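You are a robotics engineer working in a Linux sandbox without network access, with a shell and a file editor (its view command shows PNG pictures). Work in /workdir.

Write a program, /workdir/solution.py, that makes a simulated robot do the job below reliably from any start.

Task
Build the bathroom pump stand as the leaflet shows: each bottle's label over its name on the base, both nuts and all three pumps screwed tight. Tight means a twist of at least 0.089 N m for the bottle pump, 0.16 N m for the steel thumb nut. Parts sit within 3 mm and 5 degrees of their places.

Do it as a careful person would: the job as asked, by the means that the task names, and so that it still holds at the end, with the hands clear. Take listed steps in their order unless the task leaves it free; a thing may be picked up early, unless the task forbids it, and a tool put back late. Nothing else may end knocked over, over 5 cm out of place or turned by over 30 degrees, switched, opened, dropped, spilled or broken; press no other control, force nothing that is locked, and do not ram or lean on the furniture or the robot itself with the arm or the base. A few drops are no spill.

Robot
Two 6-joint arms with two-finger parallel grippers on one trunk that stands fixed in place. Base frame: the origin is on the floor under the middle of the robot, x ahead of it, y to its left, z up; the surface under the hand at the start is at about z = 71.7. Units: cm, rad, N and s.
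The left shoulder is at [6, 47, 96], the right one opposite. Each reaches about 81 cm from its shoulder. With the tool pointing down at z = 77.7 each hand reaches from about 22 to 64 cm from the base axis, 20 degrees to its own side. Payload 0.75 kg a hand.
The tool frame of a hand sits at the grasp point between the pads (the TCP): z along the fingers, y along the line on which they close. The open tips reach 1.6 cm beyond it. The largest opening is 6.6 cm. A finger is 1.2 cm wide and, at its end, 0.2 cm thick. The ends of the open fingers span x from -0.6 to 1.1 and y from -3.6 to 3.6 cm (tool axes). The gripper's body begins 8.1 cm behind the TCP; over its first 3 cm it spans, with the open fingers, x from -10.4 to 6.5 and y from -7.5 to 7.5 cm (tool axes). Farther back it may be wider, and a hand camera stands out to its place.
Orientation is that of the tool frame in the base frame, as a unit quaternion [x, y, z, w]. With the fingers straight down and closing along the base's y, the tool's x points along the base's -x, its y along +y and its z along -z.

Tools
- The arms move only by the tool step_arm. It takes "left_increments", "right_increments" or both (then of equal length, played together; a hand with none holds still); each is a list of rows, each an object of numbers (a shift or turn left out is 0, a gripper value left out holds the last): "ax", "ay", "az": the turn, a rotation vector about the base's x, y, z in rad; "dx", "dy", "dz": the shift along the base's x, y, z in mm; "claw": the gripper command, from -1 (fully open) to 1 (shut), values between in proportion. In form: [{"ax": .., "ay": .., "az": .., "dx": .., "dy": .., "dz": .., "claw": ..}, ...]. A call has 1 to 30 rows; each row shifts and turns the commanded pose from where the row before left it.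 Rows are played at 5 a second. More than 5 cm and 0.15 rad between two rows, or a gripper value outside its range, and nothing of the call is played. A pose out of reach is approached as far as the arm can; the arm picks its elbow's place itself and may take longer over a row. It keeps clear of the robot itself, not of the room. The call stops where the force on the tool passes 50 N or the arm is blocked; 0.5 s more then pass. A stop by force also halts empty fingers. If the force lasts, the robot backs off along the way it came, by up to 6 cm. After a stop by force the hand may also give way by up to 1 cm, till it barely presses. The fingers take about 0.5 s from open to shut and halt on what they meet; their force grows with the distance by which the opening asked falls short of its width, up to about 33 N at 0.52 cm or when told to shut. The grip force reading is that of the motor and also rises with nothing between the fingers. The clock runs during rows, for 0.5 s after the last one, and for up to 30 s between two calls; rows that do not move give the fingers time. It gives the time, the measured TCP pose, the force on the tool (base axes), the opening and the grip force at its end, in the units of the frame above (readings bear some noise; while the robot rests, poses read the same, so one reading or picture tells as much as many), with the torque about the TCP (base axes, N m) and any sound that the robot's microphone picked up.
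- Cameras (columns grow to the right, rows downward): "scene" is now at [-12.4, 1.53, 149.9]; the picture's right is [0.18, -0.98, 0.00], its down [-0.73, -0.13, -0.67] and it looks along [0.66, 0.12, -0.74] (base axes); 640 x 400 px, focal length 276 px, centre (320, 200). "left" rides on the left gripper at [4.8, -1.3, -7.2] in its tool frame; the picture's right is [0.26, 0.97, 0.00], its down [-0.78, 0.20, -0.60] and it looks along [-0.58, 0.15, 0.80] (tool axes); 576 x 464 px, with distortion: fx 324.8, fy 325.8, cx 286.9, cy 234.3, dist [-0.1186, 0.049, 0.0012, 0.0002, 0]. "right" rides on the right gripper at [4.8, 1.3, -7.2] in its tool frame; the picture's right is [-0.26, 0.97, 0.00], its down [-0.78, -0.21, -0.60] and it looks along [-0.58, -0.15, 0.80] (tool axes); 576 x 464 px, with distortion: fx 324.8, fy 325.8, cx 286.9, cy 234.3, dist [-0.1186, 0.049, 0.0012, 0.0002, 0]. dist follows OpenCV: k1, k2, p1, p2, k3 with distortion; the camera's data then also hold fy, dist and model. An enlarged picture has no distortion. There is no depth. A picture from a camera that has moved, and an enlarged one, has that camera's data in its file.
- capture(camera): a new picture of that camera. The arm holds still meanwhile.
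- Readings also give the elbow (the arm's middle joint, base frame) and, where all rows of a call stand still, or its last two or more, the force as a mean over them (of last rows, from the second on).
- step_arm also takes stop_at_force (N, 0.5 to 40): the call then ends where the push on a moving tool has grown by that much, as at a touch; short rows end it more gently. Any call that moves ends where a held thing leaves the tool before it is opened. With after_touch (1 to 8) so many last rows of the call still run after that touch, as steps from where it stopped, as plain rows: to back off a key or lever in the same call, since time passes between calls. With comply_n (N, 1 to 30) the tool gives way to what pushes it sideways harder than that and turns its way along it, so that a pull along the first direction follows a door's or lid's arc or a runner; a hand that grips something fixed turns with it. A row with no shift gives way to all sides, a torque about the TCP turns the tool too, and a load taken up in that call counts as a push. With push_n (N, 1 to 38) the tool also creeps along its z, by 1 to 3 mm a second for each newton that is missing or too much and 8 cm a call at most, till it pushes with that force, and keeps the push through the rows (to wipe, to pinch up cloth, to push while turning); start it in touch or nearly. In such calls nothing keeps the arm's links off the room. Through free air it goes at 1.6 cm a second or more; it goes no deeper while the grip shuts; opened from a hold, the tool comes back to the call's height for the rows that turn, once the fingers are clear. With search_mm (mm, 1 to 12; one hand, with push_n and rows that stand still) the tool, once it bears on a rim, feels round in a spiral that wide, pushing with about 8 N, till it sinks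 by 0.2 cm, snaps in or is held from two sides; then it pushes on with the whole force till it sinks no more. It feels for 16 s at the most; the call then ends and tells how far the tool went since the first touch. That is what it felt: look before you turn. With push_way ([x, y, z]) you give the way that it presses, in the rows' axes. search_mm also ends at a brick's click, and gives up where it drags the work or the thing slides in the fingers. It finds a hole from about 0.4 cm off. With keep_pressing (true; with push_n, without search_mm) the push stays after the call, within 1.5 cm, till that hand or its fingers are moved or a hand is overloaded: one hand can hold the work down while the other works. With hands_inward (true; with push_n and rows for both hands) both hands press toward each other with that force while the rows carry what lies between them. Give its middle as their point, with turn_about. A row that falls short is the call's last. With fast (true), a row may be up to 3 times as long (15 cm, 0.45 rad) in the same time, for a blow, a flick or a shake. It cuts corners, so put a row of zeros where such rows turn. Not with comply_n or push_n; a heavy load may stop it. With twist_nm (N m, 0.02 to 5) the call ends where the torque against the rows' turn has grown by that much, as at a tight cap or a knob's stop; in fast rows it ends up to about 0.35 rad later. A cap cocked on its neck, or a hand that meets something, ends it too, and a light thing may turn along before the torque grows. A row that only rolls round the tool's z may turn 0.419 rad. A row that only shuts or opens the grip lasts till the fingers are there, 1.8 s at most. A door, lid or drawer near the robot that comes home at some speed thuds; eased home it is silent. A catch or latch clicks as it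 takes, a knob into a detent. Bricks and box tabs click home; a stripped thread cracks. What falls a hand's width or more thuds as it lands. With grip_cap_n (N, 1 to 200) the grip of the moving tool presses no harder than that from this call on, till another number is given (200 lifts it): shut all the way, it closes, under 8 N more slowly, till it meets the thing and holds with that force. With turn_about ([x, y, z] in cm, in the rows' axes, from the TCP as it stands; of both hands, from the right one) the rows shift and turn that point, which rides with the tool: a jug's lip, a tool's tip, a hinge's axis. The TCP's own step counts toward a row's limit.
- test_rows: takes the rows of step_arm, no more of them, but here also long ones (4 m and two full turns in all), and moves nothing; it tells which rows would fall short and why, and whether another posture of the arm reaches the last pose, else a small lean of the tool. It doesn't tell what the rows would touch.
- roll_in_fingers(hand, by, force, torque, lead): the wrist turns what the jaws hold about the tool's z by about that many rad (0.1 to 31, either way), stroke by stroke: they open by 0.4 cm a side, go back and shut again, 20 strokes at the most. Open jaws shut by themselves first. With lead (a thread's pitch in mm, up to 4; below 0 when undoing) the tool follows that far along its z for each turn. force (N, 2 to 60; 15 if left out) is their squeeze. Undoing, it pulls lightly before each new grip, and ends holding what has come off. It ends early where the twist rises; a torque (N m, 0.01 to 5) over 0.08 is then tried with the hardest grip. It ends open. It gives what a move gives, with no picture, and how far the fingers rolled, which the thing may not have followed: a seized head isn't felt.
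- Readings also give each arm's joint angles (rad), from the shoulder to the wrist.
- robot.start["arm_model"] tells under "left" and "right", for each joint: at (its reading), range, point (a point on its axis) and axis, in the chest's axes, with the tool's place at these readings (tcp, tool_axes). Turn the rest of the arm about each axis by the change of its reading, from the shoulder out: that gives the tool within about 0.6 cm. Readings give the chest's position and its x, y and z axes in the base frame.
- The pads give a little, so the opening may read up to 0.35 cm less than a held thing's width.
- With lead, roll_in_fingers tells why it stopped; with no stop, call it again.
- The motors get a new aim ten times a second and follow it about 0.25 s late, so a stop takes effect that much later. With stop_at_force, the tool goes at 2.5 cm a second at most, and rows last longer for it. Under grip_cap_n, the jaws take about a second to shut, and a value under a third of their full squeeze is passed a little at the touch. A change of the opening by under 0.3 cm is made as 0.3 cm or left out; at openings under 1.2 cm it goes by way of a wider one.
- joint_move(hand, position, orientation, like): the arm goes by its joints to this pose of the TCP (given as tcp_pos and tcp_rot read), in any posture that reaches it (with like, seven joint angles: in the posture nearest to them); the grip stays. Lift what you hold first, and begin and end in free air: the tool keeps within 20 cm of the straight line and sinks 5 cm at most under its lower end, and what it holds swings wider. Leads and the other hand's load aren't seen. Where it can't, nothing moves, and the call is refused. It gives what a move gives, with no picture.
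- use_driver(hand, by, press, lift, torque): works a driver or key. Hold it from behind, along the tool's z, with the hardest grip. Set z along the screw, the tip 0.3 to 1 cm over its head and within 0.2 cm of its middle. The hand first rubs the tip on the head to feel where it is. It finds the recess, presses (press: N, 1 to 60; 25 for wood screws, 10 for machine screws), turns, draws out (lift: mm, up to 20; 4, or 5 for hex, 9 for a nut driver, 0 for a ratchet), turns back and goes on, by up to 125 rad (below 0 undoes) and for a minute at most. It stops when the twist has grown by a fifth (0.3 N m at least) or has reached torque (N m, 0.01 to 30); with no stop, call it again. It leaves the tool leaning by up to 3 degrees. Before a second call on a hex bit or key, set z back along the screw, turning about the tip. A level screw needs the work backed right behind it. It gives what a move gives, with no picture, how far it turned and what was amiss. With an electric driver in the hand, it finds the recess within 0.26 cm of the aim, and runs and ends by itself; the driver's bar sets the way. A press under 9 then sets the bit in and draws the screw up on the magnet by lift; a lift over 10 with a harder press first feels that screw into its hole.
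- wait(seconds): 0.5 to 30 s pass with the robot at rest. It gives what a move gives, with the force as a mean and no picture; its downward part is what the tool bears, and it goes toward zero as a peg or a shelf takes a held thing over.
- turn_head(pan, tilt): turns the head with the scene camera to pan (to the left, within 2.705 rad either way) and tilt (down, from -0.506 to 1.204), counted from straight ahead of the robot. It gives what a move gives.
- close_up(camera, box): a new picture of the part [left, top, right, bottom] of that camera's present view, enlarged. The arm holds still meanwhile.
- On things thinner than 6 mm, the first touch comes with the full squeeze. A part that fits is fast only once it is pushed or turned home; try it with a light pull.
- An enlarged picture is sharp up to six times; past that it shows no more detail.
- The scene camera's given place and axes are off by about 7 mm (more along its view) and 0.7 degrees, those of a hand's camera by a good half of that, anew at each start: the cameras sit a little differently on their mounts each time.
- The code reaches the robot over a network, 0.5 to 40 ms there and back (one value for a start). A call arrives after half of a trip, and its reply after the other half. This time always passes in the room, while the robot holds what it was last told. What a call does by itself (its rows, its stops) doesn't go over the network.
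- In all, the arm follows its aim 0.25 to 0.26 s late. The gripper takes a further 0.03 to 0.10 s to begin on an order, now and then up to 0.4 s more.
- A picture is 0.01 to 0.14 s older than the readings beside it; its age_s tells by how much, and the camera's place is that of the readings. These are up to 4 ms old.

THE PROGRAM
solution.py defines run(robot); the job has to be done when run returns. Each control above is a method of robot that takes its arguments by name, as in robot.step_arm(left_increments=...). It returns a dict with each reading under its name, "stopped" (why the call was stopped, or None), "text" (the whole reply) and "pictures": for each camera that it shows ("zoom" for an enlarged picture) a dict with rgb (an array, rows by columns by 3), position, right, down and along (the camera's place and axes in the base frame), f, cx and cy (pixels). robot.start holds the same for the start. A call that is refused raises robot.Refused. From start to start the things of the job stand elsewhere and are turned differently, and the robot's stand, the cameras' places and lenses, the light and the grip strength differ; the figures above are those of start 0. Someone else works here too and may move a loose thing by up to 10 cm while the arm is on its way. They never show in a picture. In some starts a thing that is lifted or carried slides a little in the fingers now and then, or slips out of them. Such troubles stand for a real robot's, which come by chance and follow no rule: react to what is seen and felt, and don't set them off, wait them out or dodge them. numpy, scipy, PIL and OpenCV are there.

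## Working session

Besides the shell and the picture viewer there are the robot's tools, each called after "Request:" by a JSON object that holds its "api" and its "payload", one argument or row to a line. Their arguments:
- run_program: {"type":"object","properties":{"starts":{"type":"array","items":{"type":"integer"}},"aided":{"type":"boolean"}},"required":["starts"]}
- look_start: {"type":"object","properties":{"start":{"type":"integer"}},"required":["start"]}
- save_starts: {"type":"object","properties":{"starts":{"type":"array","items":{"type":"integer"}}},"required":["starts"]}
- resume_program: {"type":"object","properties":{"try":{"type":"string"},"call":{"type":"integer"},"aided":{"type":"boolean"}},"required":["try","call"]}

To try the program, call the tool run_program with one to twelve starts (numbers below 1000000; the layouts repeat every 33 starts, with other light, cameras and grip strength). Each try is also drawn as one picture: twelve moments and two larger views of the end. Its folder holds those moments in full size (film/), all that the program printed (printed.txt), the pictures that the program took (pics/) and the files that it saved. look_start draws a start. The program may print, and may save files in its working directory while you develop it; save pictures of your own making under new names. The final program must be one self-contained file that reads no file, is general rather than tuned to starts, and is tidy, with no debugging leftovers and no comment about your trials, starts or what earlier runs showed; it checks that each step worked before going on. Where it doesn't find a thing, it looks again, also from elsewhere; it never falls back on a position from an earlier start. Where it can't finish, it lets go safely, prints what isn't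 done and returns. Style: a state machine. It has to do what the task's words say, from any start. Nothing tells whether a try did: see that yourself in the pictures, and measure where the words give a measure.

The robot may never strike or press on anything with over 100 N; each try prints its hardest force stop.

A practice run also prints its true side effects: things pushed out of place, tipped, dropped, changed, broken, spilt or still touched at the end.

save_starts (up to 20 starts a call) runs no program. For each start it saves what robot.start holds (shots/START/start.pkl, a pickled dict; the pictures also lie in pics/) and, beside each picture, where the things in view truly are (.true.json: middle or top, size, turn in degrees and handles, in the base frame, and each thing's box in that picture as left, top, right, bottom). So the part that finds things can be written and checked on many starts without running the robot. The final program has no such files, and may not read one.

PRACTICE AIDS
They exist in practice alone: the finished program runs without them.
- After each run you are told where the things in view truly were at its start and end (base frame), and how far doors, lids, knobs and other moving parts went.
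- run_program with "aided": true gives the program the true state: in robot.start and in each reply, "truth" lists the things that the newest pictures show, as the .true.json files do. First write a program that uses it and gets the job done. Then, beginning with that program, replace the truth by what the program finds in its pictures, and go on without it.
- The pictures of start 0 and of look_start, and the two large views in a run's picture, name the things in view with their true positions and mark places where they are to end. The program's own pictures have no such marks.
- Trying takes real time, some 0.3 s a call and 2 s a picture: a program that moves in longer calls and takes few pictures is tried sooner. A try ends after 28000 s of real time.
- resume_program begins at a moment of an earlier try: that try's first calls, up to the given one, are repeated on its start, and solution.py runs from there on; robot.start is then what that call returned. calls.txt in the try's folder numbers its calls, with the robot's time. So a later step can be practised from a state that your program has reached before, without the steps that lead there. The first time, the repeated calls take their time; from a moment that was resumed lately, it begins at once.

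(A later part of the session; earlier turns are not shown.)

View /workdir/v/last.png

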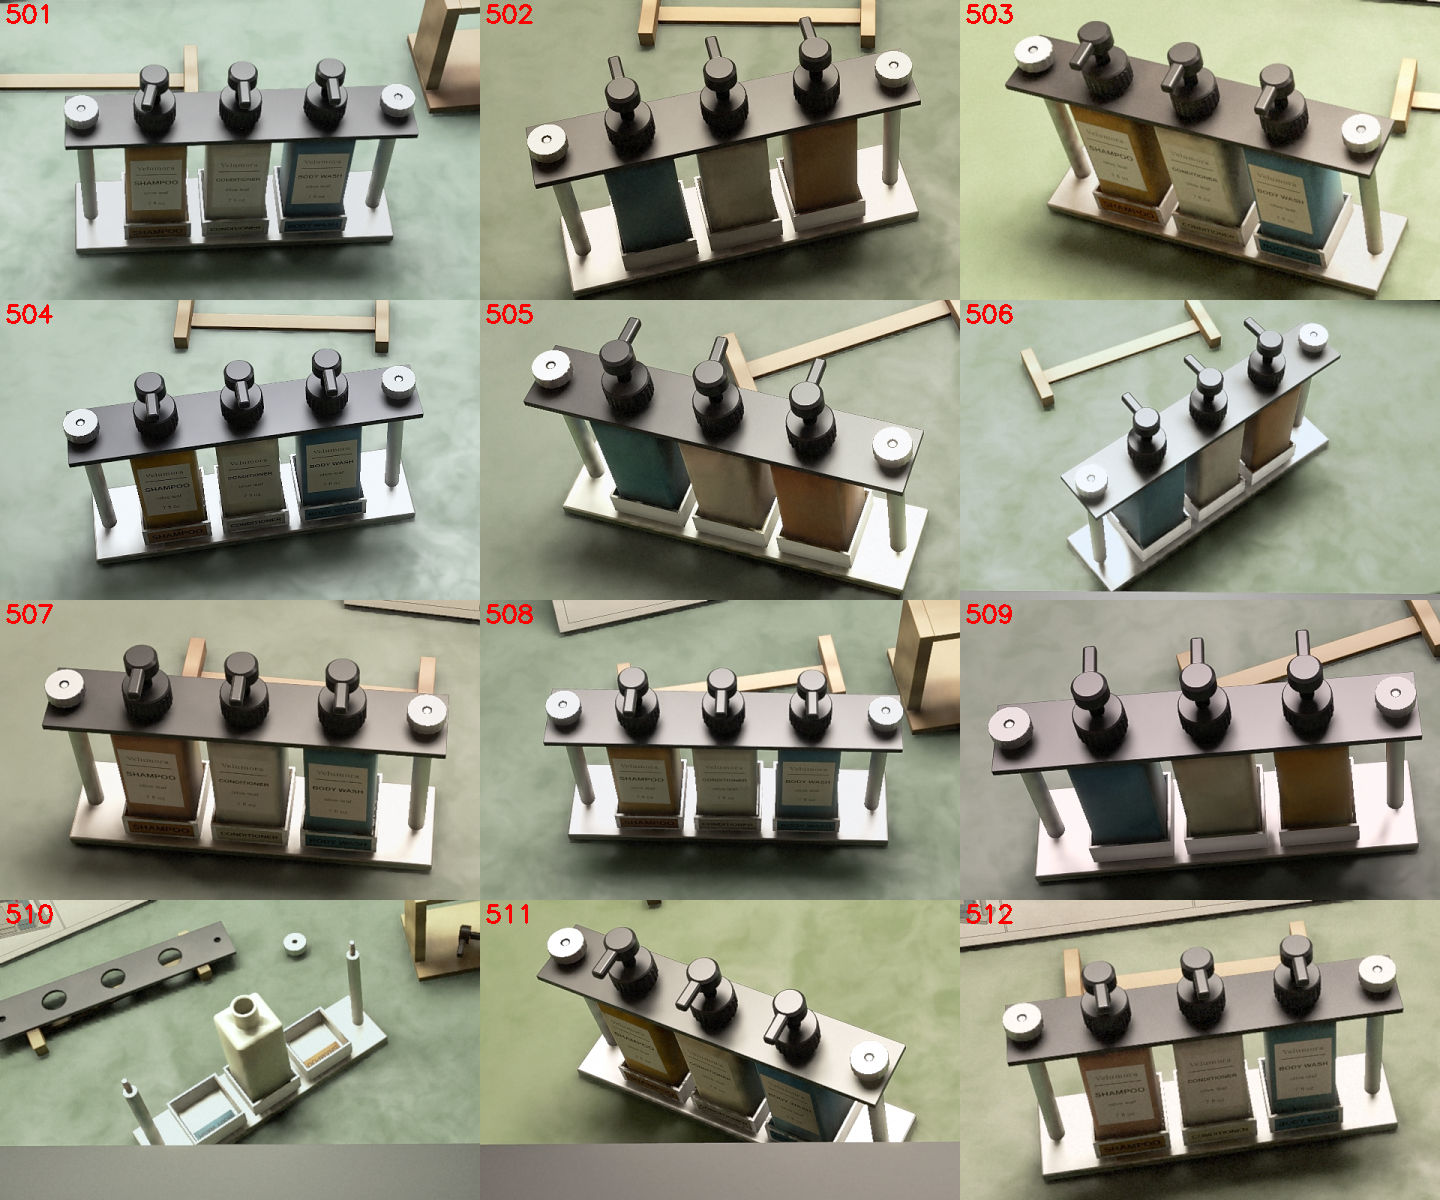

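```bash
cd /workdir && cat src/i_job.py
```

```text
# ---------------------------------------------------------------------------------------------
# The job, as a state machine
# ---------------------------------------------------------------------------------------------

State = enum.Enum("State", "START CALIBRATE REVIEW CHOOSE EXPLORE EXAMINE SHOVE GRASP CARRY SEAT SET_DOWN "
                           "RELEASE GRIP LIFT TURN RECOVER PUT_BACK INSPECT GIVE_UP FINISH END")

# A narrow place on a part's way into the stand: the z of the part's end that has to enter it, and
# the heights over the slot at which the part is aimed, to which it is led, and below which it is in.
Gate = collections.namedtuple("Gate", "end above into within")
GATES = {"bottle": [Gate(0, 2.3, 0.5, 1.05), Gate(0, 1.0, -0.3, 0.45)],
         "plate": [Gate(0, 2.75, 1.5, 2.0), Gate(0, 2.0, 0.8, 1.3), Gate(0, 1.0, -0.3, 0.45)],
         "nut": [Gate(0, 1.2, -0.1, 0.5)],
         "pump": [Gate(TUBE_END, 10.9, 9.3, 9.85), Gate(TUBE_END, 9.2, 7.6, 8.2), Gate(-2.2, 3.3, 1.7, 2.3),
                  Gate(0, 1.2, -0.3, 0.45)]}
LEEWAYS = {"bottle": np.array([0.02, 0.02, 0.2, 0.03, 0.03, 0.012]),
           "plate": np.array([0.02, 0.02, 0.2, 0.02, 0.02, 0.004]),
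           "nut": np.array([0.02, 0.02, 0.15, 0.03, 0.03, 0.04]),
           "pump": np.array([0.03, 0.03, 0.2, 0.015, 0.015, 0.02]),
           "holder": np.array([0.1, 0.1, 0.15, 0.012, 0.012, 0.03])}

# A thread: the z of its seat, its pitch, the turn that it takes at least, the twist that counts as
# tight and the one that is aimed at, and how far the hand bears down so that the stand doesn't turn
# along; the height, width, force and directions of the grip.
Thread = collections.namedtuple("Thread", "seat pitch run tight aim bearing height width force closings")
THREADS = {"nut": Thread(NUT_SEAT, 0.1, 34.0, 0.16, 0.26, 0.9, 2.05, 2 * NUT_RADIUS, 200, np.arange(24) * PI / 12),
           "pump": Thread(PUMP_SEAT, 0.4, 10.5, 0.089, 0.18, 0.5, 2.35, 2 * COLLAR_RADIUS, 21, (-PI / 2, PI / 2))}
# A pump is tight after two full turns and the lead; it turns idly at first if its thread hasn't caught.
SPOUT_LEAD, IDLE_TURN = 0.03, 0.28
# How often a pump may be set on anew; a lift in which it catches counts threefold.
LIFTS = 7


def anywhere(_):
    return True


class Job:
    """Each state is a method that does one step, checks it, and gives the next state; a fault leads to RECOVER."""

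    def __init__(self, robot):
        self.rig = Rig(robot)
        self.world = World(self.rig.arms[0].shoulder[2])
        self.planner = Planner(self.rig.arms, self.world)
        self.driver = Driver(self.rig, self.planner)
        self.eyes = Eyes(self.rig, self.world, self.driver)
        self.thing = self.pick = self.place = self.aside = self.stand_at_grip = None
        self.span, self.offset = (0, 0), EYE
        self.tries = collections.Counter()
        self.calibrated = self.given_up = False

    def run(self, state=State.START):
        while state is not State.END:
            self.tries[state] += 1
            try:
                state = getattr(self, state.name.lower())()
            except Exception as trouble:
                print(f"{state.name.lower()}: {trouble}")
                if state in (State.GRASP, State.CARRY, State.SEAT, State.SET_DOWN) and self.place:
                    self.planner.mishaps.append(self.pick if state is State.GRASP else self.place)
                state = State.RECOVER if self.tries[State.RECOVER] < 80 else State.FINISH

    def start(self):
        """Takes the arms out of the scene camera's sight."""
        for arm in self.rig.arms:
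            self.driver.park(arm)
        self.eyes.turn_head(0.95 if self.tries[State.START] % 2 else 1.05)
        return State.CALIBRATE if self.tries[State.START] < 5 else State.GIVE_UP

    def calibrate(self):
        world = self.world
        self.eyes.first_survey()
        for _ in range(4):
            if world.base.pose is None:
                self.eyes.explore(world.base)
        self.calibrated = world.base.pose is not None and self.eyes.calibrate()
        return State.REVIEW if self.calibrated else State.START

    def review(self):
        self.eyes.review()
        return State.CHOOSE

    def choose(self):
        """Picks what to do next, keeping to the leaflet's order."""
        world = self.world
        step = next(([t for t in step if not t.done] for step in world.steps if not all(t.done for t in step)), [])
        if self.given_up or not step:
            step = [world.holder] if world.holder_away else []
        if not step:
            return State.FINISH if self.given_up else State.INSPECT
        lost = [t for t in [world.base] + step + [world.holder] + world.parts if t.pose is None]
        curious = lost and self.tries[State.EXPLORE] < (20 if world.holder in lost else 8)
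        if world.base in lost or curious and lost[0] not in world.nuts + world.pumps:
            return self._seek(lost[0])
        if self.tries[State.CHOOSE] > 250:
            return State.GIVE_UP
        self.thing = next((t for t in step if t.slot is not None), None)
        if self.thing:
            return State.GRIP
        strangers = [t for t in world.loose + [world.holder] if t.solid and not t.examined]
        if strangers and not self.given_up:
            hands = [arm.tool[:3, 3] for arm in self.rig.arms]
            self.thing = min(strangers, key=lambda t: norm(hands - t.pose[:3, 3], axis=1).min())
            return State.EXAMINE
        if curious:
            return self._seek(lost[self.tries[State.EXPLORE] % len(lost)])
        if step[0] in world.bottles:
            state = self._sort_bottles(step) or self._place_base() or self._make_room()
            if state:
                return state
        known = sorted((t for t in step if t.solid), key=lambda t: norm(t.pose[:3, 3] - world.base.pose[:3, 3]))
        for bold in (False, True):
            state = any_of(self._fetch(thing, bold=bold) for thing in known) or self._clear_for(known, bold)
            if state:
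                return state
        if len(known) < len(step):
            return self._seek(lost[0])
        self.tries[State.CHOOSE, known[0]] += 1
        if self.tries[State.CHOOSE, known[0]] > 2:
            return State.GIVE_UP
        for arm in self.rig.arms:
            self.driver.park(arm)
        self.eyes.refute(known[0])
        return State.REVIEW

    def _seek(self, thing):
        self.thing = thing
        return State.EXPLORE if self.tries[State.EXPLORE] < 45 else State.GIVE_UP

    def _sort_bottles(self, bottles):
        """Tells the loose bottles apart by their colours, once all are found."""
        for bottle in bottles:
            if bottle.pose is None:
                return self._seek(bottle)
        for bottle, found in zip(bottles, sorted((dict(vars(b)) for b in bottles), key=lambda b: b["warmth"])):
            vars(bottle).update(found, name=bottle.name)
        return None

    def _place_base(self):
        """Plans to move the empty base if it stands awkwardly."""
        world = self.world
        if world.mounted or self.tries[State.SHOVE] > 2 or self.planner.awkwardness(world.base.pose) < 1:
            return None
        visits = self.planner.slide()
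        if visits:
            self.pick, self.place = visits
        return visits and State.SHOVE

    def _make_room(self):
        """Takes away the small parts that the growing stand would put out of reach."""
        world = self.world
        for thing in world.nuts + world.pumps:
            near = thing in world.loose and thing.solid.gap(world.base.solid, 14) < 14
            if near and not self._stays_in_reach(thing, thing.pose):
                state = self._fetch(thing, functools.partial(self._stays_in_reach, thing)) or self._clear_for([thing])
                if state:
                    return state
        return None

    def _stays_in_reach(self, thing, where):
        others = [t for t in self.world.loose + [self.world.holder] if t is not thing]
        with self.world.supposing([(thing, where)], others, finished=thing in self.world.nuts + self.world.pumps):
            return self.planner.can_take(thing)

    def _fetch(self, thing, aside=None, bold=False):
        """Plans to bring a thing to its slot, or to a place that aside accepts; gives the state to go on with."""
        if thing.moves > 7:
            return None
        if not thing.front_known:
            aside = aside or (lambda where: where[2, 2] > 0.9)
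        route = self.planner.route(thing, aside=aside, bold=bold)
        if not route:
            return None
        futile = route[1].slot is None and norm(difference(route[1].where, thing.pose) * (1, 1, 1, 8, 8, 8)) < 3
        if futile and thing.moves and not (bold or aside):
            return None
        self.thing, self.aside, (self.pick, self.place) = thing, aside, route
        return State.GRASP

    def _clear_for(self, things, bold=False, depth=2):
        """Plans to move something that keeps the hands from one of these things."""
        def frees(thing, blocker, others, where):
            with self.world.supposing([(blocker, where)], others):
                free = self.planner.can_take(thing)
            return free and self._stays_in_reach(blocker, where)

        stuck = []
        for thing in things:
            blockers = self.planner.blockers(thing)
            for blocker in blockers:
                others = [t for t in blockers if t is not blocker]
                state = self._fetch(blocker, functools.partial(frees, thing, blocker, others), bold)
                if state:
                    return state
            stuck += [t for t in blockers if t not in stuck + things]
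        return self._clear_for(stuck, bold, depth - 1) if stuck and depth else None

    def explore(self):
        """Seeks a lost thing: by turns with the arms out of the scene camera's sight, and with a hand."""
        if self.tries[State.EXPLORE] % 9 == 0:
            self.eyes.refuted.clear()
            return State.RECOVER
        self.eyes.explore(self.thing)
        return State.CHOOSE

    def examine(self):
        thing, world = self.thing, self.world
        self.eyes.examine(thing)
        if thing.pose is None:
            raise Mishap(f"the {thing.kind.name} isn't where it was thought")
        slot = world.slot_at(thing, thing.pose) if thing in world.parts else None
        if slot is not None:
            world.mount(thing, slot)
        return State.CHOOSE

    def shove(self):
        """Slides the empty base, which is too heavy to lift, to a better place; it is then sought anew."""
        world, (arm, grasp, _, _, opening, way, *_) = self.world, self.pick
        self.driver.get_clear(arm)
        arm.set_opening(opening)
        self.driver.travel(arm, arm.solve(pose(way[-1]) @ world.base.pose @ grasp.tool))
        self.eyes.see_stand(arm, world.base.pose @ pose(grasp.tool[:3, 3]))
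        self.driver.reach(arm, world.base.pose @ grasp.tool, way)
        for other in [t for t in world.loose + [world.holder] if t.solid and t.solid.gap(world.base.solid, 7) < 7]:
            other.examined = False
        arm.set_opening(0, grip_cap_n=200)
        if abs(arm.opening - grasp.width) > 0.4:
            raise Mishap("the fingers didn't close on the base")
        held, aim, leeway = inv(arm.tool) @ world.base.pose, shift(z=0.6) @ self.place.where, LEEWAYS["holder"]
        lag = difference(aim, arm.press(held, aim, leeway)) * (1, 1, 0, 0, 0, 1)
        world.move(world.base, levelled(arm.press(held, nudged(aim, lag / max(1, norm(lag) / 2)), leeway)))
        arm.relax()
        arm.set_opening(self.place.opening)
        self.driver.pass_through(arm, arm.tool, self.place.empty_way)
        self.driver.park(arm)
        world.base.lose()
        return State.REVIEW

    def grasp(self):
        thing, (arm, grasp, _, _, opening, empty_way, loaded_way, _) = self.thing, self.pick
        self.driver.get_clear(arm)
        arm.set_opening(opening)
        self.driver.travel(arm, arm.solve(pose(empty_way[-1]) @ thing.pose @ grasp.tool))
        view = self.eyes.hand(arm, thing.solid.points)
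        if not self.eyes.adjust(thing, [view], (0.25, 0.25, 0.06, 0.015, 0.015, 0.03)):
            self.tries[State.GRASP, thing] += 1
            if self.tries[State.GRASP, thing] % 3:
                thing.doubt()
                raise Mishap(f"the {thing.name} isn't where it was")
        if thing is self.world.holder and self.world.holder_home is None:
            self.world.holder_home = thing.pose
        thing.moves += 1
        for other in [t for t in self.world.loose if t.solid.gap(thing.solid, 1.5) < 1.5]:
            other.examined = False
        self.driver.reach(arm, thing.pose @ grasp.tool, empty_way)
        self._take_hold()
        height = arm.tool[2, 3] + loaded_way[-1][2]
        self.driver.pass_through(arm, arm.tool, loaded_way)
        stuck = self.world.on_stand(thing.pose) and arm.tool[2, 3] < height - 1.2
        if stuck:
            self.place = self.pick._replace(where=thing.pose)
        return State.SET_DOWN if stuck else State.CARRY

    def _take_hold(self):
        thing, arm, grasp = self.thing, self.pick.arm, self.pick.grasp
        held = grasp._replace(tool=inv(thing.pose) @ arm.tool)
        arm.set_opening(0, grip_cap_n=200)
        if not -0.45 < arm.opening - grasp.width < 0.25 or arm.opening < 0.08:
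            arm.set_opening(self.pick.opening)
            raise Mishap(f"the fingers didn't close on the {thing.name}")
        arm.load = Load(thing, held, self.world.body(thing), thing.pose)

    def _replan(self, arm):
        """Looks at the load, and plans its place anew if it sits otherwise than planned; tells if it did."""
        self.eyes.see_load(arm)
        if self.place and norm(difference(arm.load.grasp.tool, self.place.grasp.tool) * (1, 1, 1, 5, 5, 5)) < 0.6:
            return False
        route = (self.planner.route(self.thing, arm, self.aside, bold=True)
                 or self.planner.route(self.thing, arm, anywhere, bold=True))
        if not route:
            raise Mishap(f"there is no place for the {self.thing.name}")
        self.place = route[1]
        return True

    def carry(self):
        arm = self.pick.arm
        self._replan(arm)
        where, way = self.place.where, self.place.loaded_way
        for grasp in (arm.load.grasp, self.place.grasp):
            q = arm.solve(pose(way[-1]) @ where @ grasp.tool)
            if q is not None:
                break
        self.driver.travel(arm, q)
        if self._replan(arm):
            return State.CARRY
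        return State.SET_DOWN if self.place.slot is None or self.thing is self.world.holder else State.SEAT

    def set_down(self):
        arm, where, leeway = self.place.arm, self.place.where, LEEWAYS["holder"]
        held = inv(arm.load.grasp.tool)
        self.driver.pass_through(arm, where @ inv(held), self.place.loaded_way[:1])
        arm.steer(held, shift(z=0.5) @ where, leeway, 0.4, 3)
< truncated lines 305-321 >
...and self._feel_in() < gate.within)
            if aimed and self._is_beside(gate):
                self.driver.pass_through(arm, arm.tool, [UP * (gate.above - self._height())])
                aimed = False
            if not aimed:
                misses += 1
                self._lower(gate.end, gate.above + 0.6)
                arm.take_stock()
                if misses > (3 if self._is_in_bottle(arm) else 11):
                    raise Mishap(f"the {self.thing.name} doesn't go in")
                self.offset = pose(put(turn_z(2.4 * misses), (0.12 * (misses > 2), 0, 0)))
        if self._height() > 0.2 and self.thing not in self.world.pumps:
            self._lower(0, gates[-1].into)
        return State.RELEASE

    def _slot(self):
        return self.world.base.pose @ self.offset @ self.place.slot

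    def _height(self):
        """How high the part in the hand is over its slot."""
        arm = self.place.arm
        return (arm.tool @ inv(arm.load.grasp.tool))[2, 3] - self._slot()[2, 3]

    def _is_beside(self, gate):
        """Tells whether the part's end has slid down outside this narrow place."""
        arm, end = self.place.arm, (0, 0, gate.end)
        return norm((put(arm.tool @ inv(arm.load.grasp.tool), end) - put(self._slot(), end))[:2]) > 0.85

    def _aim(self, gate):
        arm, aim = self.place.arm, shift(z=gate.end + gate.above)
        self.eyes.see_load(arm)
        self.eyes.see_stand(arm, self._slot() @ aim)
        held = inv(arm.load.grasp.tool) @ shift(z=gate.end)
        arm.steer(held, self._slot() @ aim, LEEWAYS[self.thing.kind.name], 0.08, 5)

    def _lower(self, end, height):
        arm, leeway = self.place.arm, LEEWAYS[self.thing.kind.name]
        arm.press(inv(arm.load.grasp.tool) @ shift(z=end), self._slot() @ shift(z=end + height), leeway)
        return self._height()

    def _feel_in(self):
        """Lets the hand feel round for the opening under a light push."""
        arm = self.place.arm
        self.rig.call("step_arm", **{arm.side + "_increments": [{"dx": 0.0}] * 2}, push_n=5, search_mm=3,
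                      push_way=[0, 0, -1])
        arm.forget_command(-UP)
        return self._height()

    def release(self):
        """Lets go, draws back, and sees whether the thing stays where it was put."""
        thing, world, arm = self.thing, self.world, self.place.arm
        mounts = self.place.slot is not None and thing is not world.holder
        world.move(thing, world.base.pose @ self.place.slot if mounts else self.place.where)
        if mounts and thing in world.pumps:
            thing.set_pose(pose(thing.pose[:3, 3], levelled(arm.tool @ inv(arm.load.grasp.tool))[:3, :3]))
        for other in [thing] + (world.riders() if thing is world.holder else []):
            other.doubt()
        arm.load, thing.twisted = None, 0.0
        arm.relax()
        arm.set_opening(self.place.opening)
        self.driver.pass_through(arm, arm.tool, self.place.empty_way)
        if not (mounts and self._still_mounted(arm)):
            return State.EXAMINE
        return State.REVIEW if thing.done else State.GRIP

    def _still_mounted(self, arm):
        """Looks at the part on the stand and notes how it sits; tells whether it is in its place."""
        seen = self.eyes.see_mounted(arm, self.thing)
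        slot = None if seen is None else self.world.slot_at(self.thing, seen)
        if slot is None:
            self.thing.doubt()
            return False
        self.world.mount(self.thing, slot)
        self.thing.set_pose(pose(seen[:3, 3], self.thing.pose[:3, :3]))
        return True

    def _turns_to_front(self):
        """The turns that would aim the spout of a pump that has to be set on anew; else nothing."""
        thing = self.thing
        turn = wrap(heading(thing.slot[:3, 0]) - SPOUT_LEAD)
        free = self.tries[State.LIFT, thing] < LIFTS and not thing.twisted
        amiss = free and abs(turn) > 0.04 + 0.006 * self.tries[thing]
        if thing in self.world.pumps and (amiss or is_perched(thing.slot)):
            return [turn, turn - 2 * PI * np.sign(turn)]
        return []

    def grip(self):
        """Brings the open fingers down round a nut or a pump's collar."""
        thing, turns = self.thing, self._turns_to_front()
        thread, rise = THREADS[thing.kind.name], 1.6 if turns else 0
        found = any_of(self.planner.stroke(thing, thread, turns or [2 * PI], rise, skew) for skew in (0, -0.45, 0.45))
        self.tries[thing] += 1
        if not found or self.tries[thing] > 40:
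            self.tries[State.LIFT, thing] = LIFTS
            return State.GRIP if turns and self.tries[thing] < 40 else State.GIVE_UP
        self.place, self.span = found
        arm, grasp, way = self.place.arm, self.place.grasp, self.place.empty_way
        self.driver.get_clear(arm)
        if abs(arm.opening - self.place.opening) > 0.3:
            arm.set_opening(self.place.opening)
        self.driver.travel(arm, arm.solve(pose(way[-1]) @ thing.pose @ grasp.tool))
        if not self._still_mounted(arm):
            raise Mishap(f"the {thing.name} isn't on its thread")
        if norm(difference(self.place.slot, thing.slot)[3:]) > 0.2 or bool(turns) != bool(self._turns_to_front()):
            return State.GRIP
        if not turns and (arm.idle_torque is None or not thing.twisted):
            arm.feel_idling()
        self.place = self.place._replace(where=pose(thing.pose[:3, 3], self.place.where[:3, :3]))
        self.stand_at_grip = self.eyes.stand_seen
        self.driver.reach(arm, self.place.where @ grasp.tool, way)
        return State.LIFT if turns else State.TURN

    def lift(self):
        """Lifts a pump's collar off its neck and turns it so that the spout will end at the front."""
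        thing, world, arm, turns = self.thing, self.world, self.place.arm, np.array(self._turns_to_front())
        angles, seen = np.clip(turns, *self.span), inv(world.base.pose) @ thing.pose
        angle = angles[(np.abs(turns - angles) + 0.1 * np.abs(turns)).argmin()]
        neck = np.array([min(world.pockets, key=lambda pocket: abs(pocket - thing.slot[0, 3])), 0.0])
        neck += -0.1 * unit(thing.slot[:2, 2]) if is_perched(thing.slot) else 0.6 * (seen[:2, 3] - neck)
        slot = shift(*neck, PUMP_SEAT + PUMP_TRAVEL) @ turn_z(heading(thing.slot[:3, 0]))
        self.tries[State.LIFT, thing] += 3
        self.pick = self.place = self.place._replace(slot=slot)
        self._take_hold()
        thing.doubt()
        self.offset, held, eased = EYE, inv(arm.load.grasp.tool), 0.0
        while self._lower(0, 1.7) < 0.9 and eased < 0.3:
            arm.twist(held, -0.12)
            eased += 0.12
            self.place = self.place._replace(slot=slot @ turn_z(eased))
        self.eyes.see_stand(arm, self._slot())
        if self._height() < 0.9 or not eased and norm(difference(self.eyes.stand_seen, self.stand_at_grip)) > 0.4:
            self._lower(0, 0)
            return State.RELEASE
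        self.tries[State.LIFT, thing] -= 2
        arm.take_stock()
        arm.twist(held, angle + eased)
        self.place = self.place._replace(slot=slot @ turn_z(-angle), where=self._slot() @ turn_z(-angle))
        return State.SEAT

    def turn(self):
        """One stroke: grips, turns clockwise as far as the wrist goes or till it is tight, and lets go."""
        thing, thread, arm = self.thing, THREADS[self.thing.kind.name], self.place.arm
        held, leeway, forth = inv(self.place.grasp.tool), LEEWAYS["nut"], self.span[1]
        fresh = not thing.twisted
        if fresh:
            arm.bear_down(0.05)
            forth += self._wind_back(held) if thing in self.world.pumps else 0
        arm.set_opening(0, grip_cap_n=200 if thing.twisted > 1.6 * thread.run else thread.force)
        if abs(arm.opening - thread.width) > 0.35:
            thing.doubt()
            raise Mishap(f"the fingers didn't close on the {thing.name}")
        depth = (0.2 if thing.twisted < thread.run / 2 else 0.05) + thread.pitch * forth / (2 * PI)
        arm.press(held, shift(z=-depth) @ arm.tool @ held, leeway)
        if fresh:
            arm.bear_down(0.15)
        angle, stopped = self._screw(held, forth)
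        if fresh and thing in self.world.nuts and (arm.tool @ held)[2, 3] > self.place.where[2, 3] + 0.45:
            return self._set_on_anew(angle)
        sunk = min(thing.slot[2, 3] - thread.seat, thread.pitch * angle / (2 * PI))
        self.world.mount(thing, shift(z=-sunk) @ thing.slot @ turn_z(-angle))
        arm.relax()
        arm.set_opening(self.place.opening)
        goes_on = thing in self.world.nuts and not stopped and thing.twisted < 1.4 * thread.run
        if goes_on and self.eyes.stand_stays(self.stand_at_grip):
            arm.twist(held, -angle)
            arm.take_stock()
            self.place = self.place._replace(where=shift(z=-sunk) @ self.place.where)
            arm.steer(held @ shift(z=1), self.place.where @ shift(z=1), leeway, 0.1, 3)
            return State.TURN
        self.driver.withdraw(arm)
        if not self._still_mounted(arm):
            raise Mishap(f"the {thing.name} has left its thread")
        thing.tight = thing.tight and thing.slot[2, 3] - thread.seat < (0.45 if thing.twisted > thread.run else 0.3)
        if thing.twisted > 3 * thread.run and not thing.tight:
            return State.GIVE_UP
        return State.REVIEW if thing.tight else State.GRIP

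    def _set_on_anew(self, angle):
        """Keeps hold of a nut that has risen off its stud with the hand."""
        thing, slot = self.thing, self.thing.slot @ turn_z(-angle)
        self.pick = self.place = self.place._replace(slot=slot, where=self.world.base.pose @ slot)
        self.place.arm.load = Load(thing, self.place.grasp, self.world.body(thing), self.place.where)
        thing.doubt()
        return State.SEAT

    def _wind_back(self, held):
        """Turns a collar back by its idle turn, in a grip so slack that it slips if the thread has caught."""
        arm, angle = self.place.arm, min(IDLE_TURN, -self.span[0])
        arm.set_opening(0, grip_cap_n=3)
        arm.relax(0.3)
        arm.twist(held, -angle)
        arm.twist(held, 0.12)
        return angle - 0.12

    def _screw(self, held, room):
        """Turns in ever smaller steps as the seat comes near; gives the turn, and whether the part has stopped."""
        thing, thread, arm = self.thing, THREADS[self.thing.kind.name], self.place.arm
        twists, angle, bearing = [0.0] * 6, 0.0, False
        while room - angle > 0.05:
            if thing.twisted > thread.run + 1 and not bearing:
                arm.bear_down(thread.bearing)
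                bearing = True
            step = min(room - angle, 0.07 if twists[-1] > 0.08 else np.clip(thread.run - thing.twisted, 0.2, 1.2))
            twists.append(arm.twist(held, step) - arm.idle_torque)
            angle, thing.twisted = angle + step, thing.twisted + step
            reached = min(twists[-2:]) > thread.aim or twists[-1] > thread.aim + 0.06
            if reached or min(twists[-6:]) > 0.1 or arm.opening < thread.width - 0.35:
                self.tries[State.TURN, thing] += 1
                margin = 0.05 / self.tries[State.TURN, thing]
                thing.tight = reached or np.mean(sorted(twists)[-3:]) > thread.tight + margin
                return angle, True
        return angle, False

    def recover(self):
        """After a mishap: tries again with what is held, or puts it down; takes empty hands out of the way."""
        for arm in self.rig.arms:
            if arm.holds and self._is_in_bottle(arm):
                return State.RELEASE
            if arm.holds:
                self.tries[self.thing, self.thing.moves] += 1
                tries = self.tries[self.thing, self.thing.moves]
                if tries < 3:
                    self.driver.get_clear(arm)
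                    self.world.move(self.thing, arm.tool @ inv(arm.load.grasp.tool))
                    self.eyes.review()
                    self.place, self.aside = None, self.aside or (anywhere if tries > 1 else None)
                    if self.world.base.solid and (tries == 1 or self.thing is not self.world.plate):
                        return State.CARRY
                if tries < 6:
                    return State.PUT_BACK
            if arm.load:
                arm.load = None
                self.thing.lose()
            if arm.opening < FULL_OPENING - 0.3 and self.rig.reply[arm.side + "_grip_force"] > 5:
                arm.set_opening(arm.opening + 1.2)
        if self.tries[State.RECOVER] > 60:
            return State.FINISH
        for arm in self.rig.arms:
            self.driver.park(arm)
        return State.REVIEW if self.calibrated else State.START

    def _is_in_bottle(self, arm):
        aimed = self.thing in self.world.pumps and self.place and self.place.slot is not None and self.world.base.solid
        return aimed and self.world.on_stand(arm.tool @ inv(arm.load.grasp.tool)) and self._height() < 2.3

    def put_back(self):
        """Takes the hand back to where it gripped, and as far down as its load allows."""
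        arm, way = self.pick.arm, self.pick.loaded_way
        self.planner.mishaps += [self.pick] * 2
        where = self.pick.where @ self.pick.grasp.tool @ inv(arm.load.grasp.tool)
        sag = arm.load.body.at(self.pick.where).low[2] - arm.load.body.at(where).low[2]
        self.place = self.pick._replace(where=shift(z=max(sag, 0)) @ where, slot=None)
        tool = self.place.where @ arm.load.grasp.tool
        self.driver.travel(arm, arm.solve(pose(way[-1]) @ tool))
        self.driver.pass_through(arm, tool, [way[0], 0.1 * UP])
        return State.RELEASE

    def inspect(self):
        """With the hands clear, sees whether every part is still in its place."""
        for arm in self.rig.arms:
            self.driver.park(arm)
        self.eyes.review()
        for thing in self.eyes.misplaced() if self.world.base.solid else []:
            self.tries[State.INSPECT, thing] += 1
            if self.tries[State.INSPECT, thing] < 2:
                thing.doubt()
        finished = all(t.done for t in self.world.parts) and not self.world.holder_away
        return State.FINISH if finished else State.CHOOSE

    def give_up(self):
        if self.given_up or not self.calibrated:
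            return State.FINISH
        self.given_up = True
        return State.CHOOSE

    def finish(self):
        for arm in self.rig.arms:
                self.driver.park(arm)
        undone = [f"the {t.name} isn't {'in place' if t.slot is None else 'tight'}"
                  for t in self.world.parts if not t.done]
        if self.world.holder_away:
            undone.append("the holder isn't back in its place")
        print("Not done: " + "; ".join(undone) if undone else "The pump stand is built.")
        return State.END


def run(robot):
    Job(robot).run()
```

```bash
cd /workdir && sed -n 298,325p src/i_job.py; cat runs/074_start510/calls.txt | sed -n 60,132p | awk '{printf "%s:%s:%s ", $1,$2,$4}'; echo; cat runs/074_start510/calls.txt | sed -n 248,360p | awk '{printf "%s:%s:%s ", $1,$2,$4}'; ls tools dev
```

```text
        return State.SET_DOWN if self.place.slot is None or self.thing is self.world.holder else State.SEAT

    def set_down(self):
        arm, where, leeway = self.place.arm, self.place.where, LEEWAYS["holder"]
        held = inv(arm.load.grasp.tool)
        self.driver.pass_through(arm, where @ inv(held), self.place.loaded_way[:1])
        arm.steer(held, shift(z=0.5) @ where, leeway, 0.4, 3)
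        if arm.press(held, shift(z=-0.1) @ where, leeway)[2, 3] > where[2, 3] + 0.6:
            raise Mishap(f"the {self.thing.name} doesn't reach the table")
        return State.RELEASE

    def seat(self):
        """Leads the part through one narrow place after another; where it hangs, lifts it and aims anew."""
        arm, gates, misses, aimed = self.place.arm, GATES[self.thing.kind.name], 0, False
        self.offset = EYE
        self.eyes.see_stand(arm, self.place.where)
        if not self._is_in_bottle(arm):
            self.driver.pass_through(arm, self._slot() @ arm.load.grasp.tool, self.place.loaded_way[:1])
        while self._height() > gates[-1].within:
            gate = next(gate for gate in gates if self._height() > gate.within)
            if not aimed:
                self._aim(gate)
            aimed = (self._lower(gate.end, gate.into) < gate.within
                     or misses % 3 == 2 and self._feel_in() < gate.within)
            if aimed and self._is_beside(gate):
                self.driver.pass_through(arm, arm.tool, [UP * (gate.above - self._height())])
                aimed = False
            if not aimed:
60:98.2:close_up 61:100.3:step_arm 62:100.3:close_up 63:109.4:step_arm 64:109.4:close_up 65:111.6:step_arm 66:111.6:close_up 67:117.5:step_arm 68:117.5:close_up 69:119.7:step_arm 70:119.7:close_up 71:122.1:step_arm 72:122.1:close_up 73:125.6:step_arm 74:125.6:close_up 75:131.8:step_arm 76:131.8:close_up 77:131.8:close_up 78:131.8:close_up 79:131.9:close_up 80:131.9:close_up 81:131.9:close_up 82:139.3:step_arm 83:139.3:close_up 84:141.7:step_arm 85:141.7:close_up 86:146.0:step_arm 87:146.1:close_up 88:148.2:step_arm 89:148.2:close_up 90:151.5:step_arm 91:151.5:close_up 92:153.7:step_arm 93:153.7:close_up 94:156.2:step_arm 95:156.2:close_up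 96:158.6:step_arm 97:158.6:close_up 98:161.8:step_arm 99:165.4:step_arm 100:165.4:close_up 101:167.7:step_arm 102:167.8:close_up 103:169.4:step_arm 104:169.4:close_up 105:172.0:step_arm 106:172.0:close_up 107:173.4:step_arm 108:175.7:step_arm 109:175.7:close_up 110:175.8:close_up 111:177.6:step_arm 112:178.5:step_arm 113:180.0:step_arm 114:180.9:step_arm 115:181.9:step_arm 116:186.8:step_arm 117:188.1:step_arm 118:188.9:step_arm 119:189.8:step_arm 120:191.5:step_arm 121:195.2:step_arm 122:195.3:close_up 123:195.3:close_up 124:195.3:close_up 125:195.4:close_up 126:195.4:close_up 127:195.4:close_up 128:198.7:step_arm 129:202.0:step_arm 130:202.0:close_up 131:203.8:step_arm 132:205.3:step_arm 
248:330.0:step_arm 249:330.0:close_up 250:332.2:step_arm 251:332.2:close_up 252:335.7:step_arm 253:335.7:close_up 254:335.7:close_up 255:335.7:close_up 256:335.8:close_up 257:335.8:close_up 258:335.8:close_up 259:336.1:close_up 260:340.4:step_arm 261:340.4:close_up 262:342.8:step_arm 263:342.8:close_up 264:346.5:step_arm 265:346.6:close_up 266:346.6:close_up 267:346.6:close_up 268:346.6:close_up 269:346.7:close_up 270:346.7:close_up 271:347.0:close_up 272:352.2:step_arm 273:352.2:close_up 274:354.4:step_arm 275:354.4:close_up 276:357.9:step_arm 277:357.9:close_up 278:357.9:close_up 279:358.0:close_up 280:358.0:close_up 281:358.0:close_up 282:358.1:close_up 283:358.4:close_up 284:363.1:step_arm 285:363.1:close_up 286:366.7:step_arm 287:366.7:close_up 288:371.5:step_arm 289:371.5:close_up 290:371.5:close_up 291:371.6:close_up 292:371.6:close_up 293:371.6:close_up 294:371.7:close_up 295:372.0:close_up 296:378.1:step_arm 297:378.1:close_up 298:382.1:step_arm 299:382.2:close_up 300:385.4:step_arm 301:385.4:close_up 302:388.6:step_arm 303:388.6:close_up 304:391.7:step_arm 305:391.7:close_up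 306:391.7:close_up 307:391.8:close_up 308:391.8:close_up 309:391.8:close_up 310:391.8:close_up 311:392.1:close_up 312:397.5:step_arm 313:397.5:close_up 314:399.7:step_arm 315:399.7:close_up 316:403.3:step_arm 317:403.3:close_up 318:403.3:close_up 319:403.4:close_up 320:403.4:close_up 321:403.4:close_up 322:403.4:close_up 323:403.8:close_up 324:410.4:step_arm 325:410.4:close_up 326:415.6:step_arm 327:417.9:step_arm 328:417.9:close_up 329:421.8:step_arm 330:421.8:close_up 331:424.7:step_arm 332:424.8:close_up 333:426.5:step_arm 334:426.5:close_up 335:429.3:step_arm 336:429.3:close_up 337:429.4:close_up 338:429.4:close_up 339:429.4:close_up 340:429.4:close_up 341:429.5:close_up 342:429.8:close_up 343:434.2:step_arm 344:434.2:close_up 345:438.7:step_arm 346:438.7:close_up 347:442.3:step_arm 348:442.3:close_up 349:446.7:step_arm 350:446.7:close_up 351:446.7:close_up 352:446.8:close_up 353:446.8:close_up 354:446.8:close_up 355:446.9:close_up 356:447.2:close_up 357:452.6:step_arm 358:452.6:close_up 359:456.2:step_arm 360:456.2:close_up dev:
a_cal.py
a_fric.py
a_fric2.py
a_fric3.py
b_1.py
b_2.py
base0.py
cache
cal0.pkl
dry.py
dry2.out
dry2.py
e1.py
e2.py
e3.py
e4.py
e5.py
f_1.py
f_2.py
f_3.py
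f_4.py
f_5.py
first.py
fr_1.py
fr_2.py
fr_3.py
fr_4.py
fr_5.py
g_1.py
g_2.py
hands.pkl
jt.py
kin0.py
lib.py
m_base.py
m_base2.py
m_base3.py
m_cal.py
m_cal2.py
m_parts.py
mos.py
mosaic.py
multi.py
p_1.py
p_2.py
pics.py
pv.py
q_1.py
q_2.py
q_3.py
q_4.py
q_5.py
r_1.py
r_2.py
r_399.py
r_403.py
r_442.py
r_442b.py
r_475.py
r_493.py
r_493b.py
rec.py
rp.py
s_1.py
s_2.py
s_3.py
s_4.py
s_5.py
s_6.py
s_7.py
s_col.py
s_leaf.py
snap.pkl
sp2.py
st0.pkl
stop.py
stop2.py
stop3.py
surveys.pkl
sv.py
t1.py
t2.py
t_cal.py
trace.py
tw.py
v0.py
vis0.py
w_0.py
worlds.pkl
x0.py
x1.py
x2.py
x3.py
x4.py
x5.py
x6.py
x7.py
x8.py
y1.py
y1a.py

tools:
bak.sh
bm.sh
build.py
crop.py
ed.py
f.sh
f2.sh
f3.sh
g.py
last.py
lay.py
m.sh
meas71.py
mont.py
pic.py
snap.py
sp.py
sv.py
t.sh
tq.py
turns.py
x.sh
```

```bash
cd /workdir && cat > tools/mont.py <<'E'
import sys,glob,cv2,numpy as np,os
d=sys.argv[1]; lo,hi=int(sys.argv[2]),int(sys.argv[3]); step=int(sys.argv[4]) if len(sys.argv)>4 else 1
fs=sorted((f for f in glob.glob(d+'/pics/*.png') if lo<=int(os.path.basename(f).split('_')[0])<=hi), key=lambda f:int(os.path.basename(f).split('_')[0]))[::step]
ims=[]
for f in fs[:30]:
    im=cv2.resize(cv2.imread(f),(300,230)); cv2.putText(im,os.path.basename(f)[:-4],(4,18),0,.6,(0,0,255),2); ims.append(im)
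while len(ims)%5: ims.append(np.zeros_like(ims[0]))
cv2.imwrite('v/mont.png',np.vstack([np.hstack(ims[i:i+5]) for i in range(0,len(ims),5)])); print(len(fs))
E
python3 tools/mont.py runs/074_start510 100 150
```

```text
19
```

View /workdir/v/mont.png

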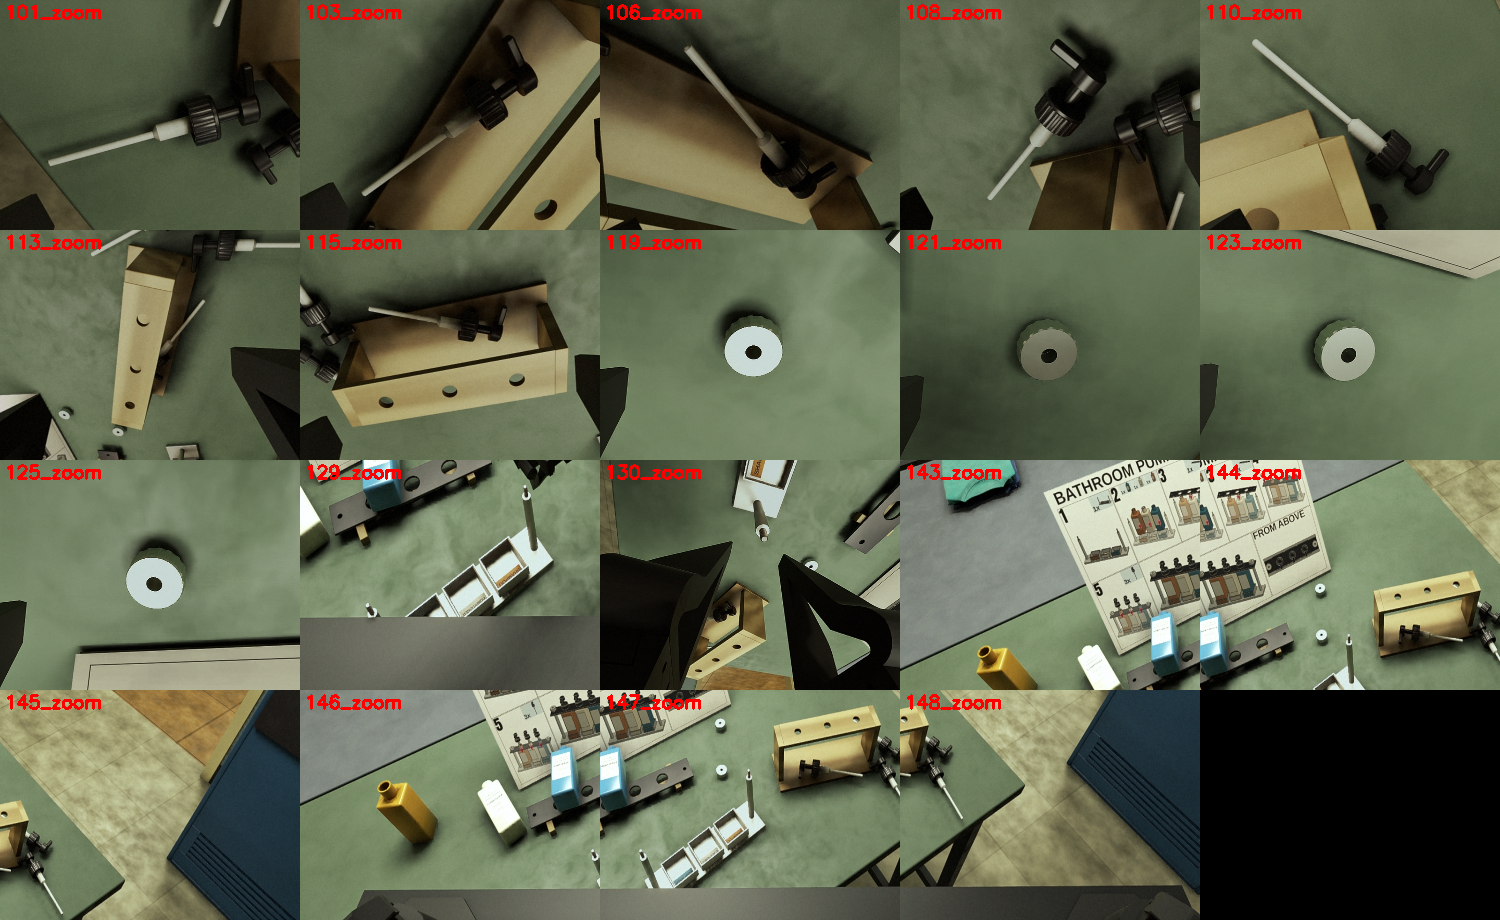

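```bash
cd /workdir; md5sum solution.py bak/solution_final2.py; python3 tools/mont.py runs/074_start510 150 215
```

```text
7fe3168e20eba35e2e80e5198cd89207  solution.py
7fe3168e20eba35e2e80e5198cd89207  bak/solution_final2.py
22
```

View /workdir/v/mont.png

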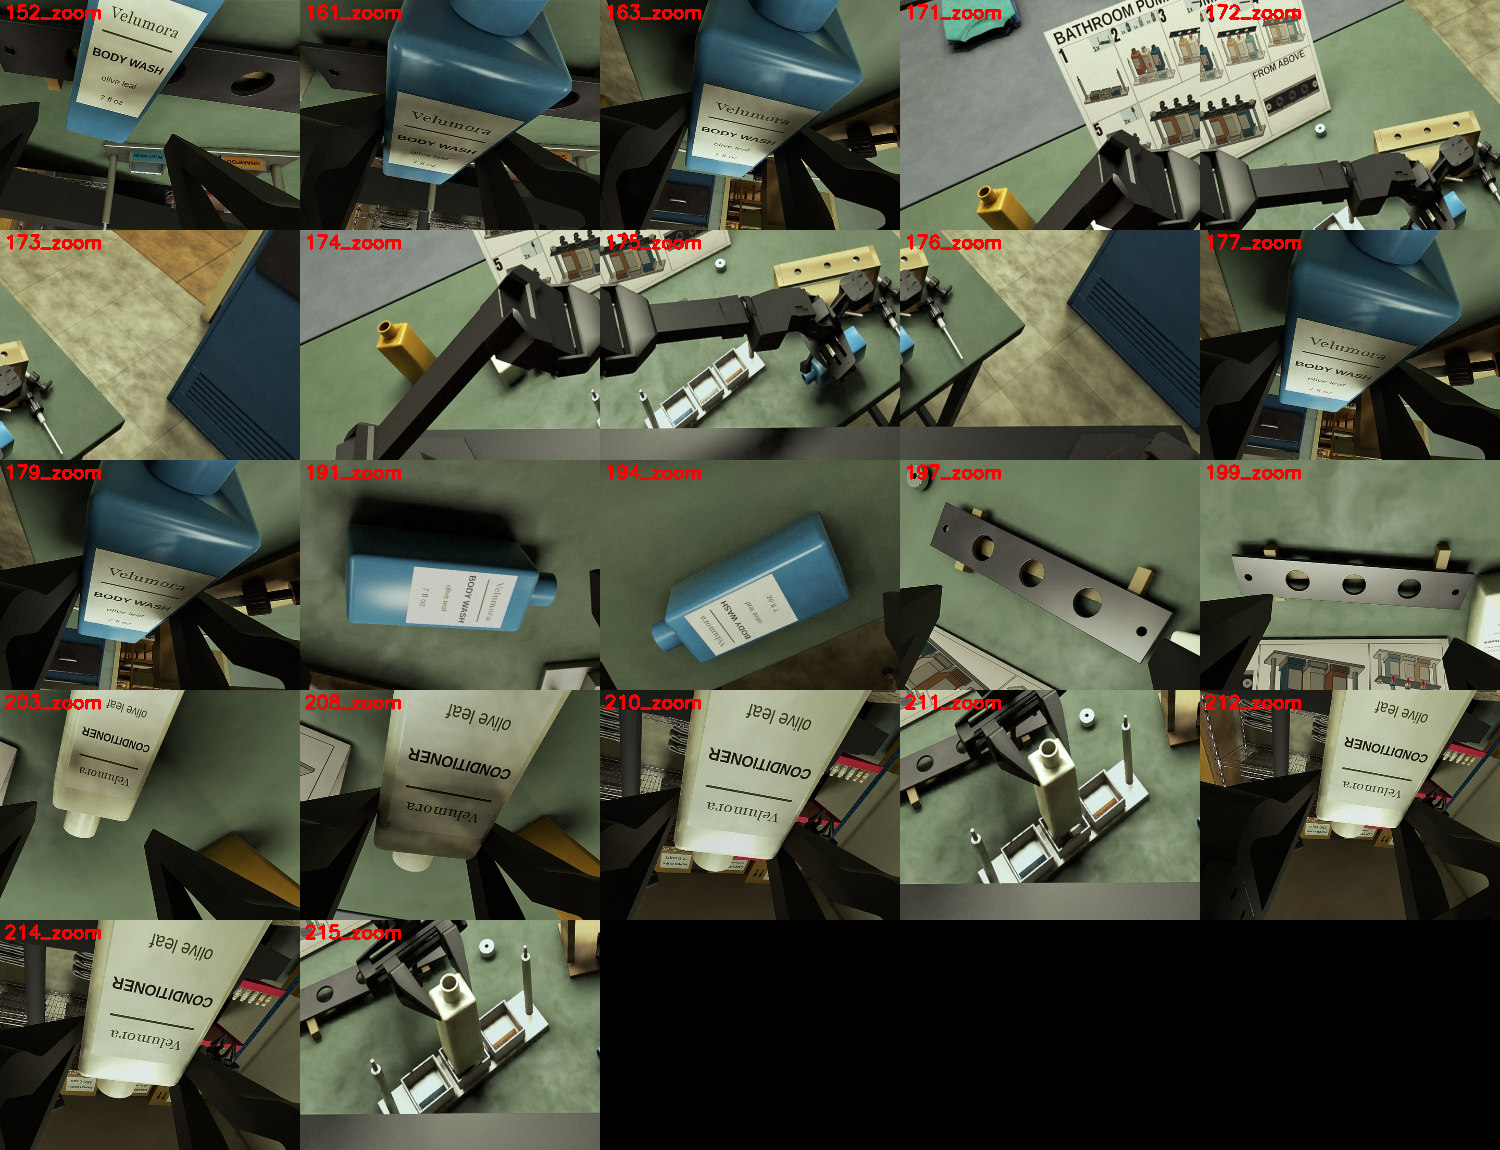

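```bash
cd /workdir && python3 tools/mont.py runs/074_start510 238 300
```

```text
34
```

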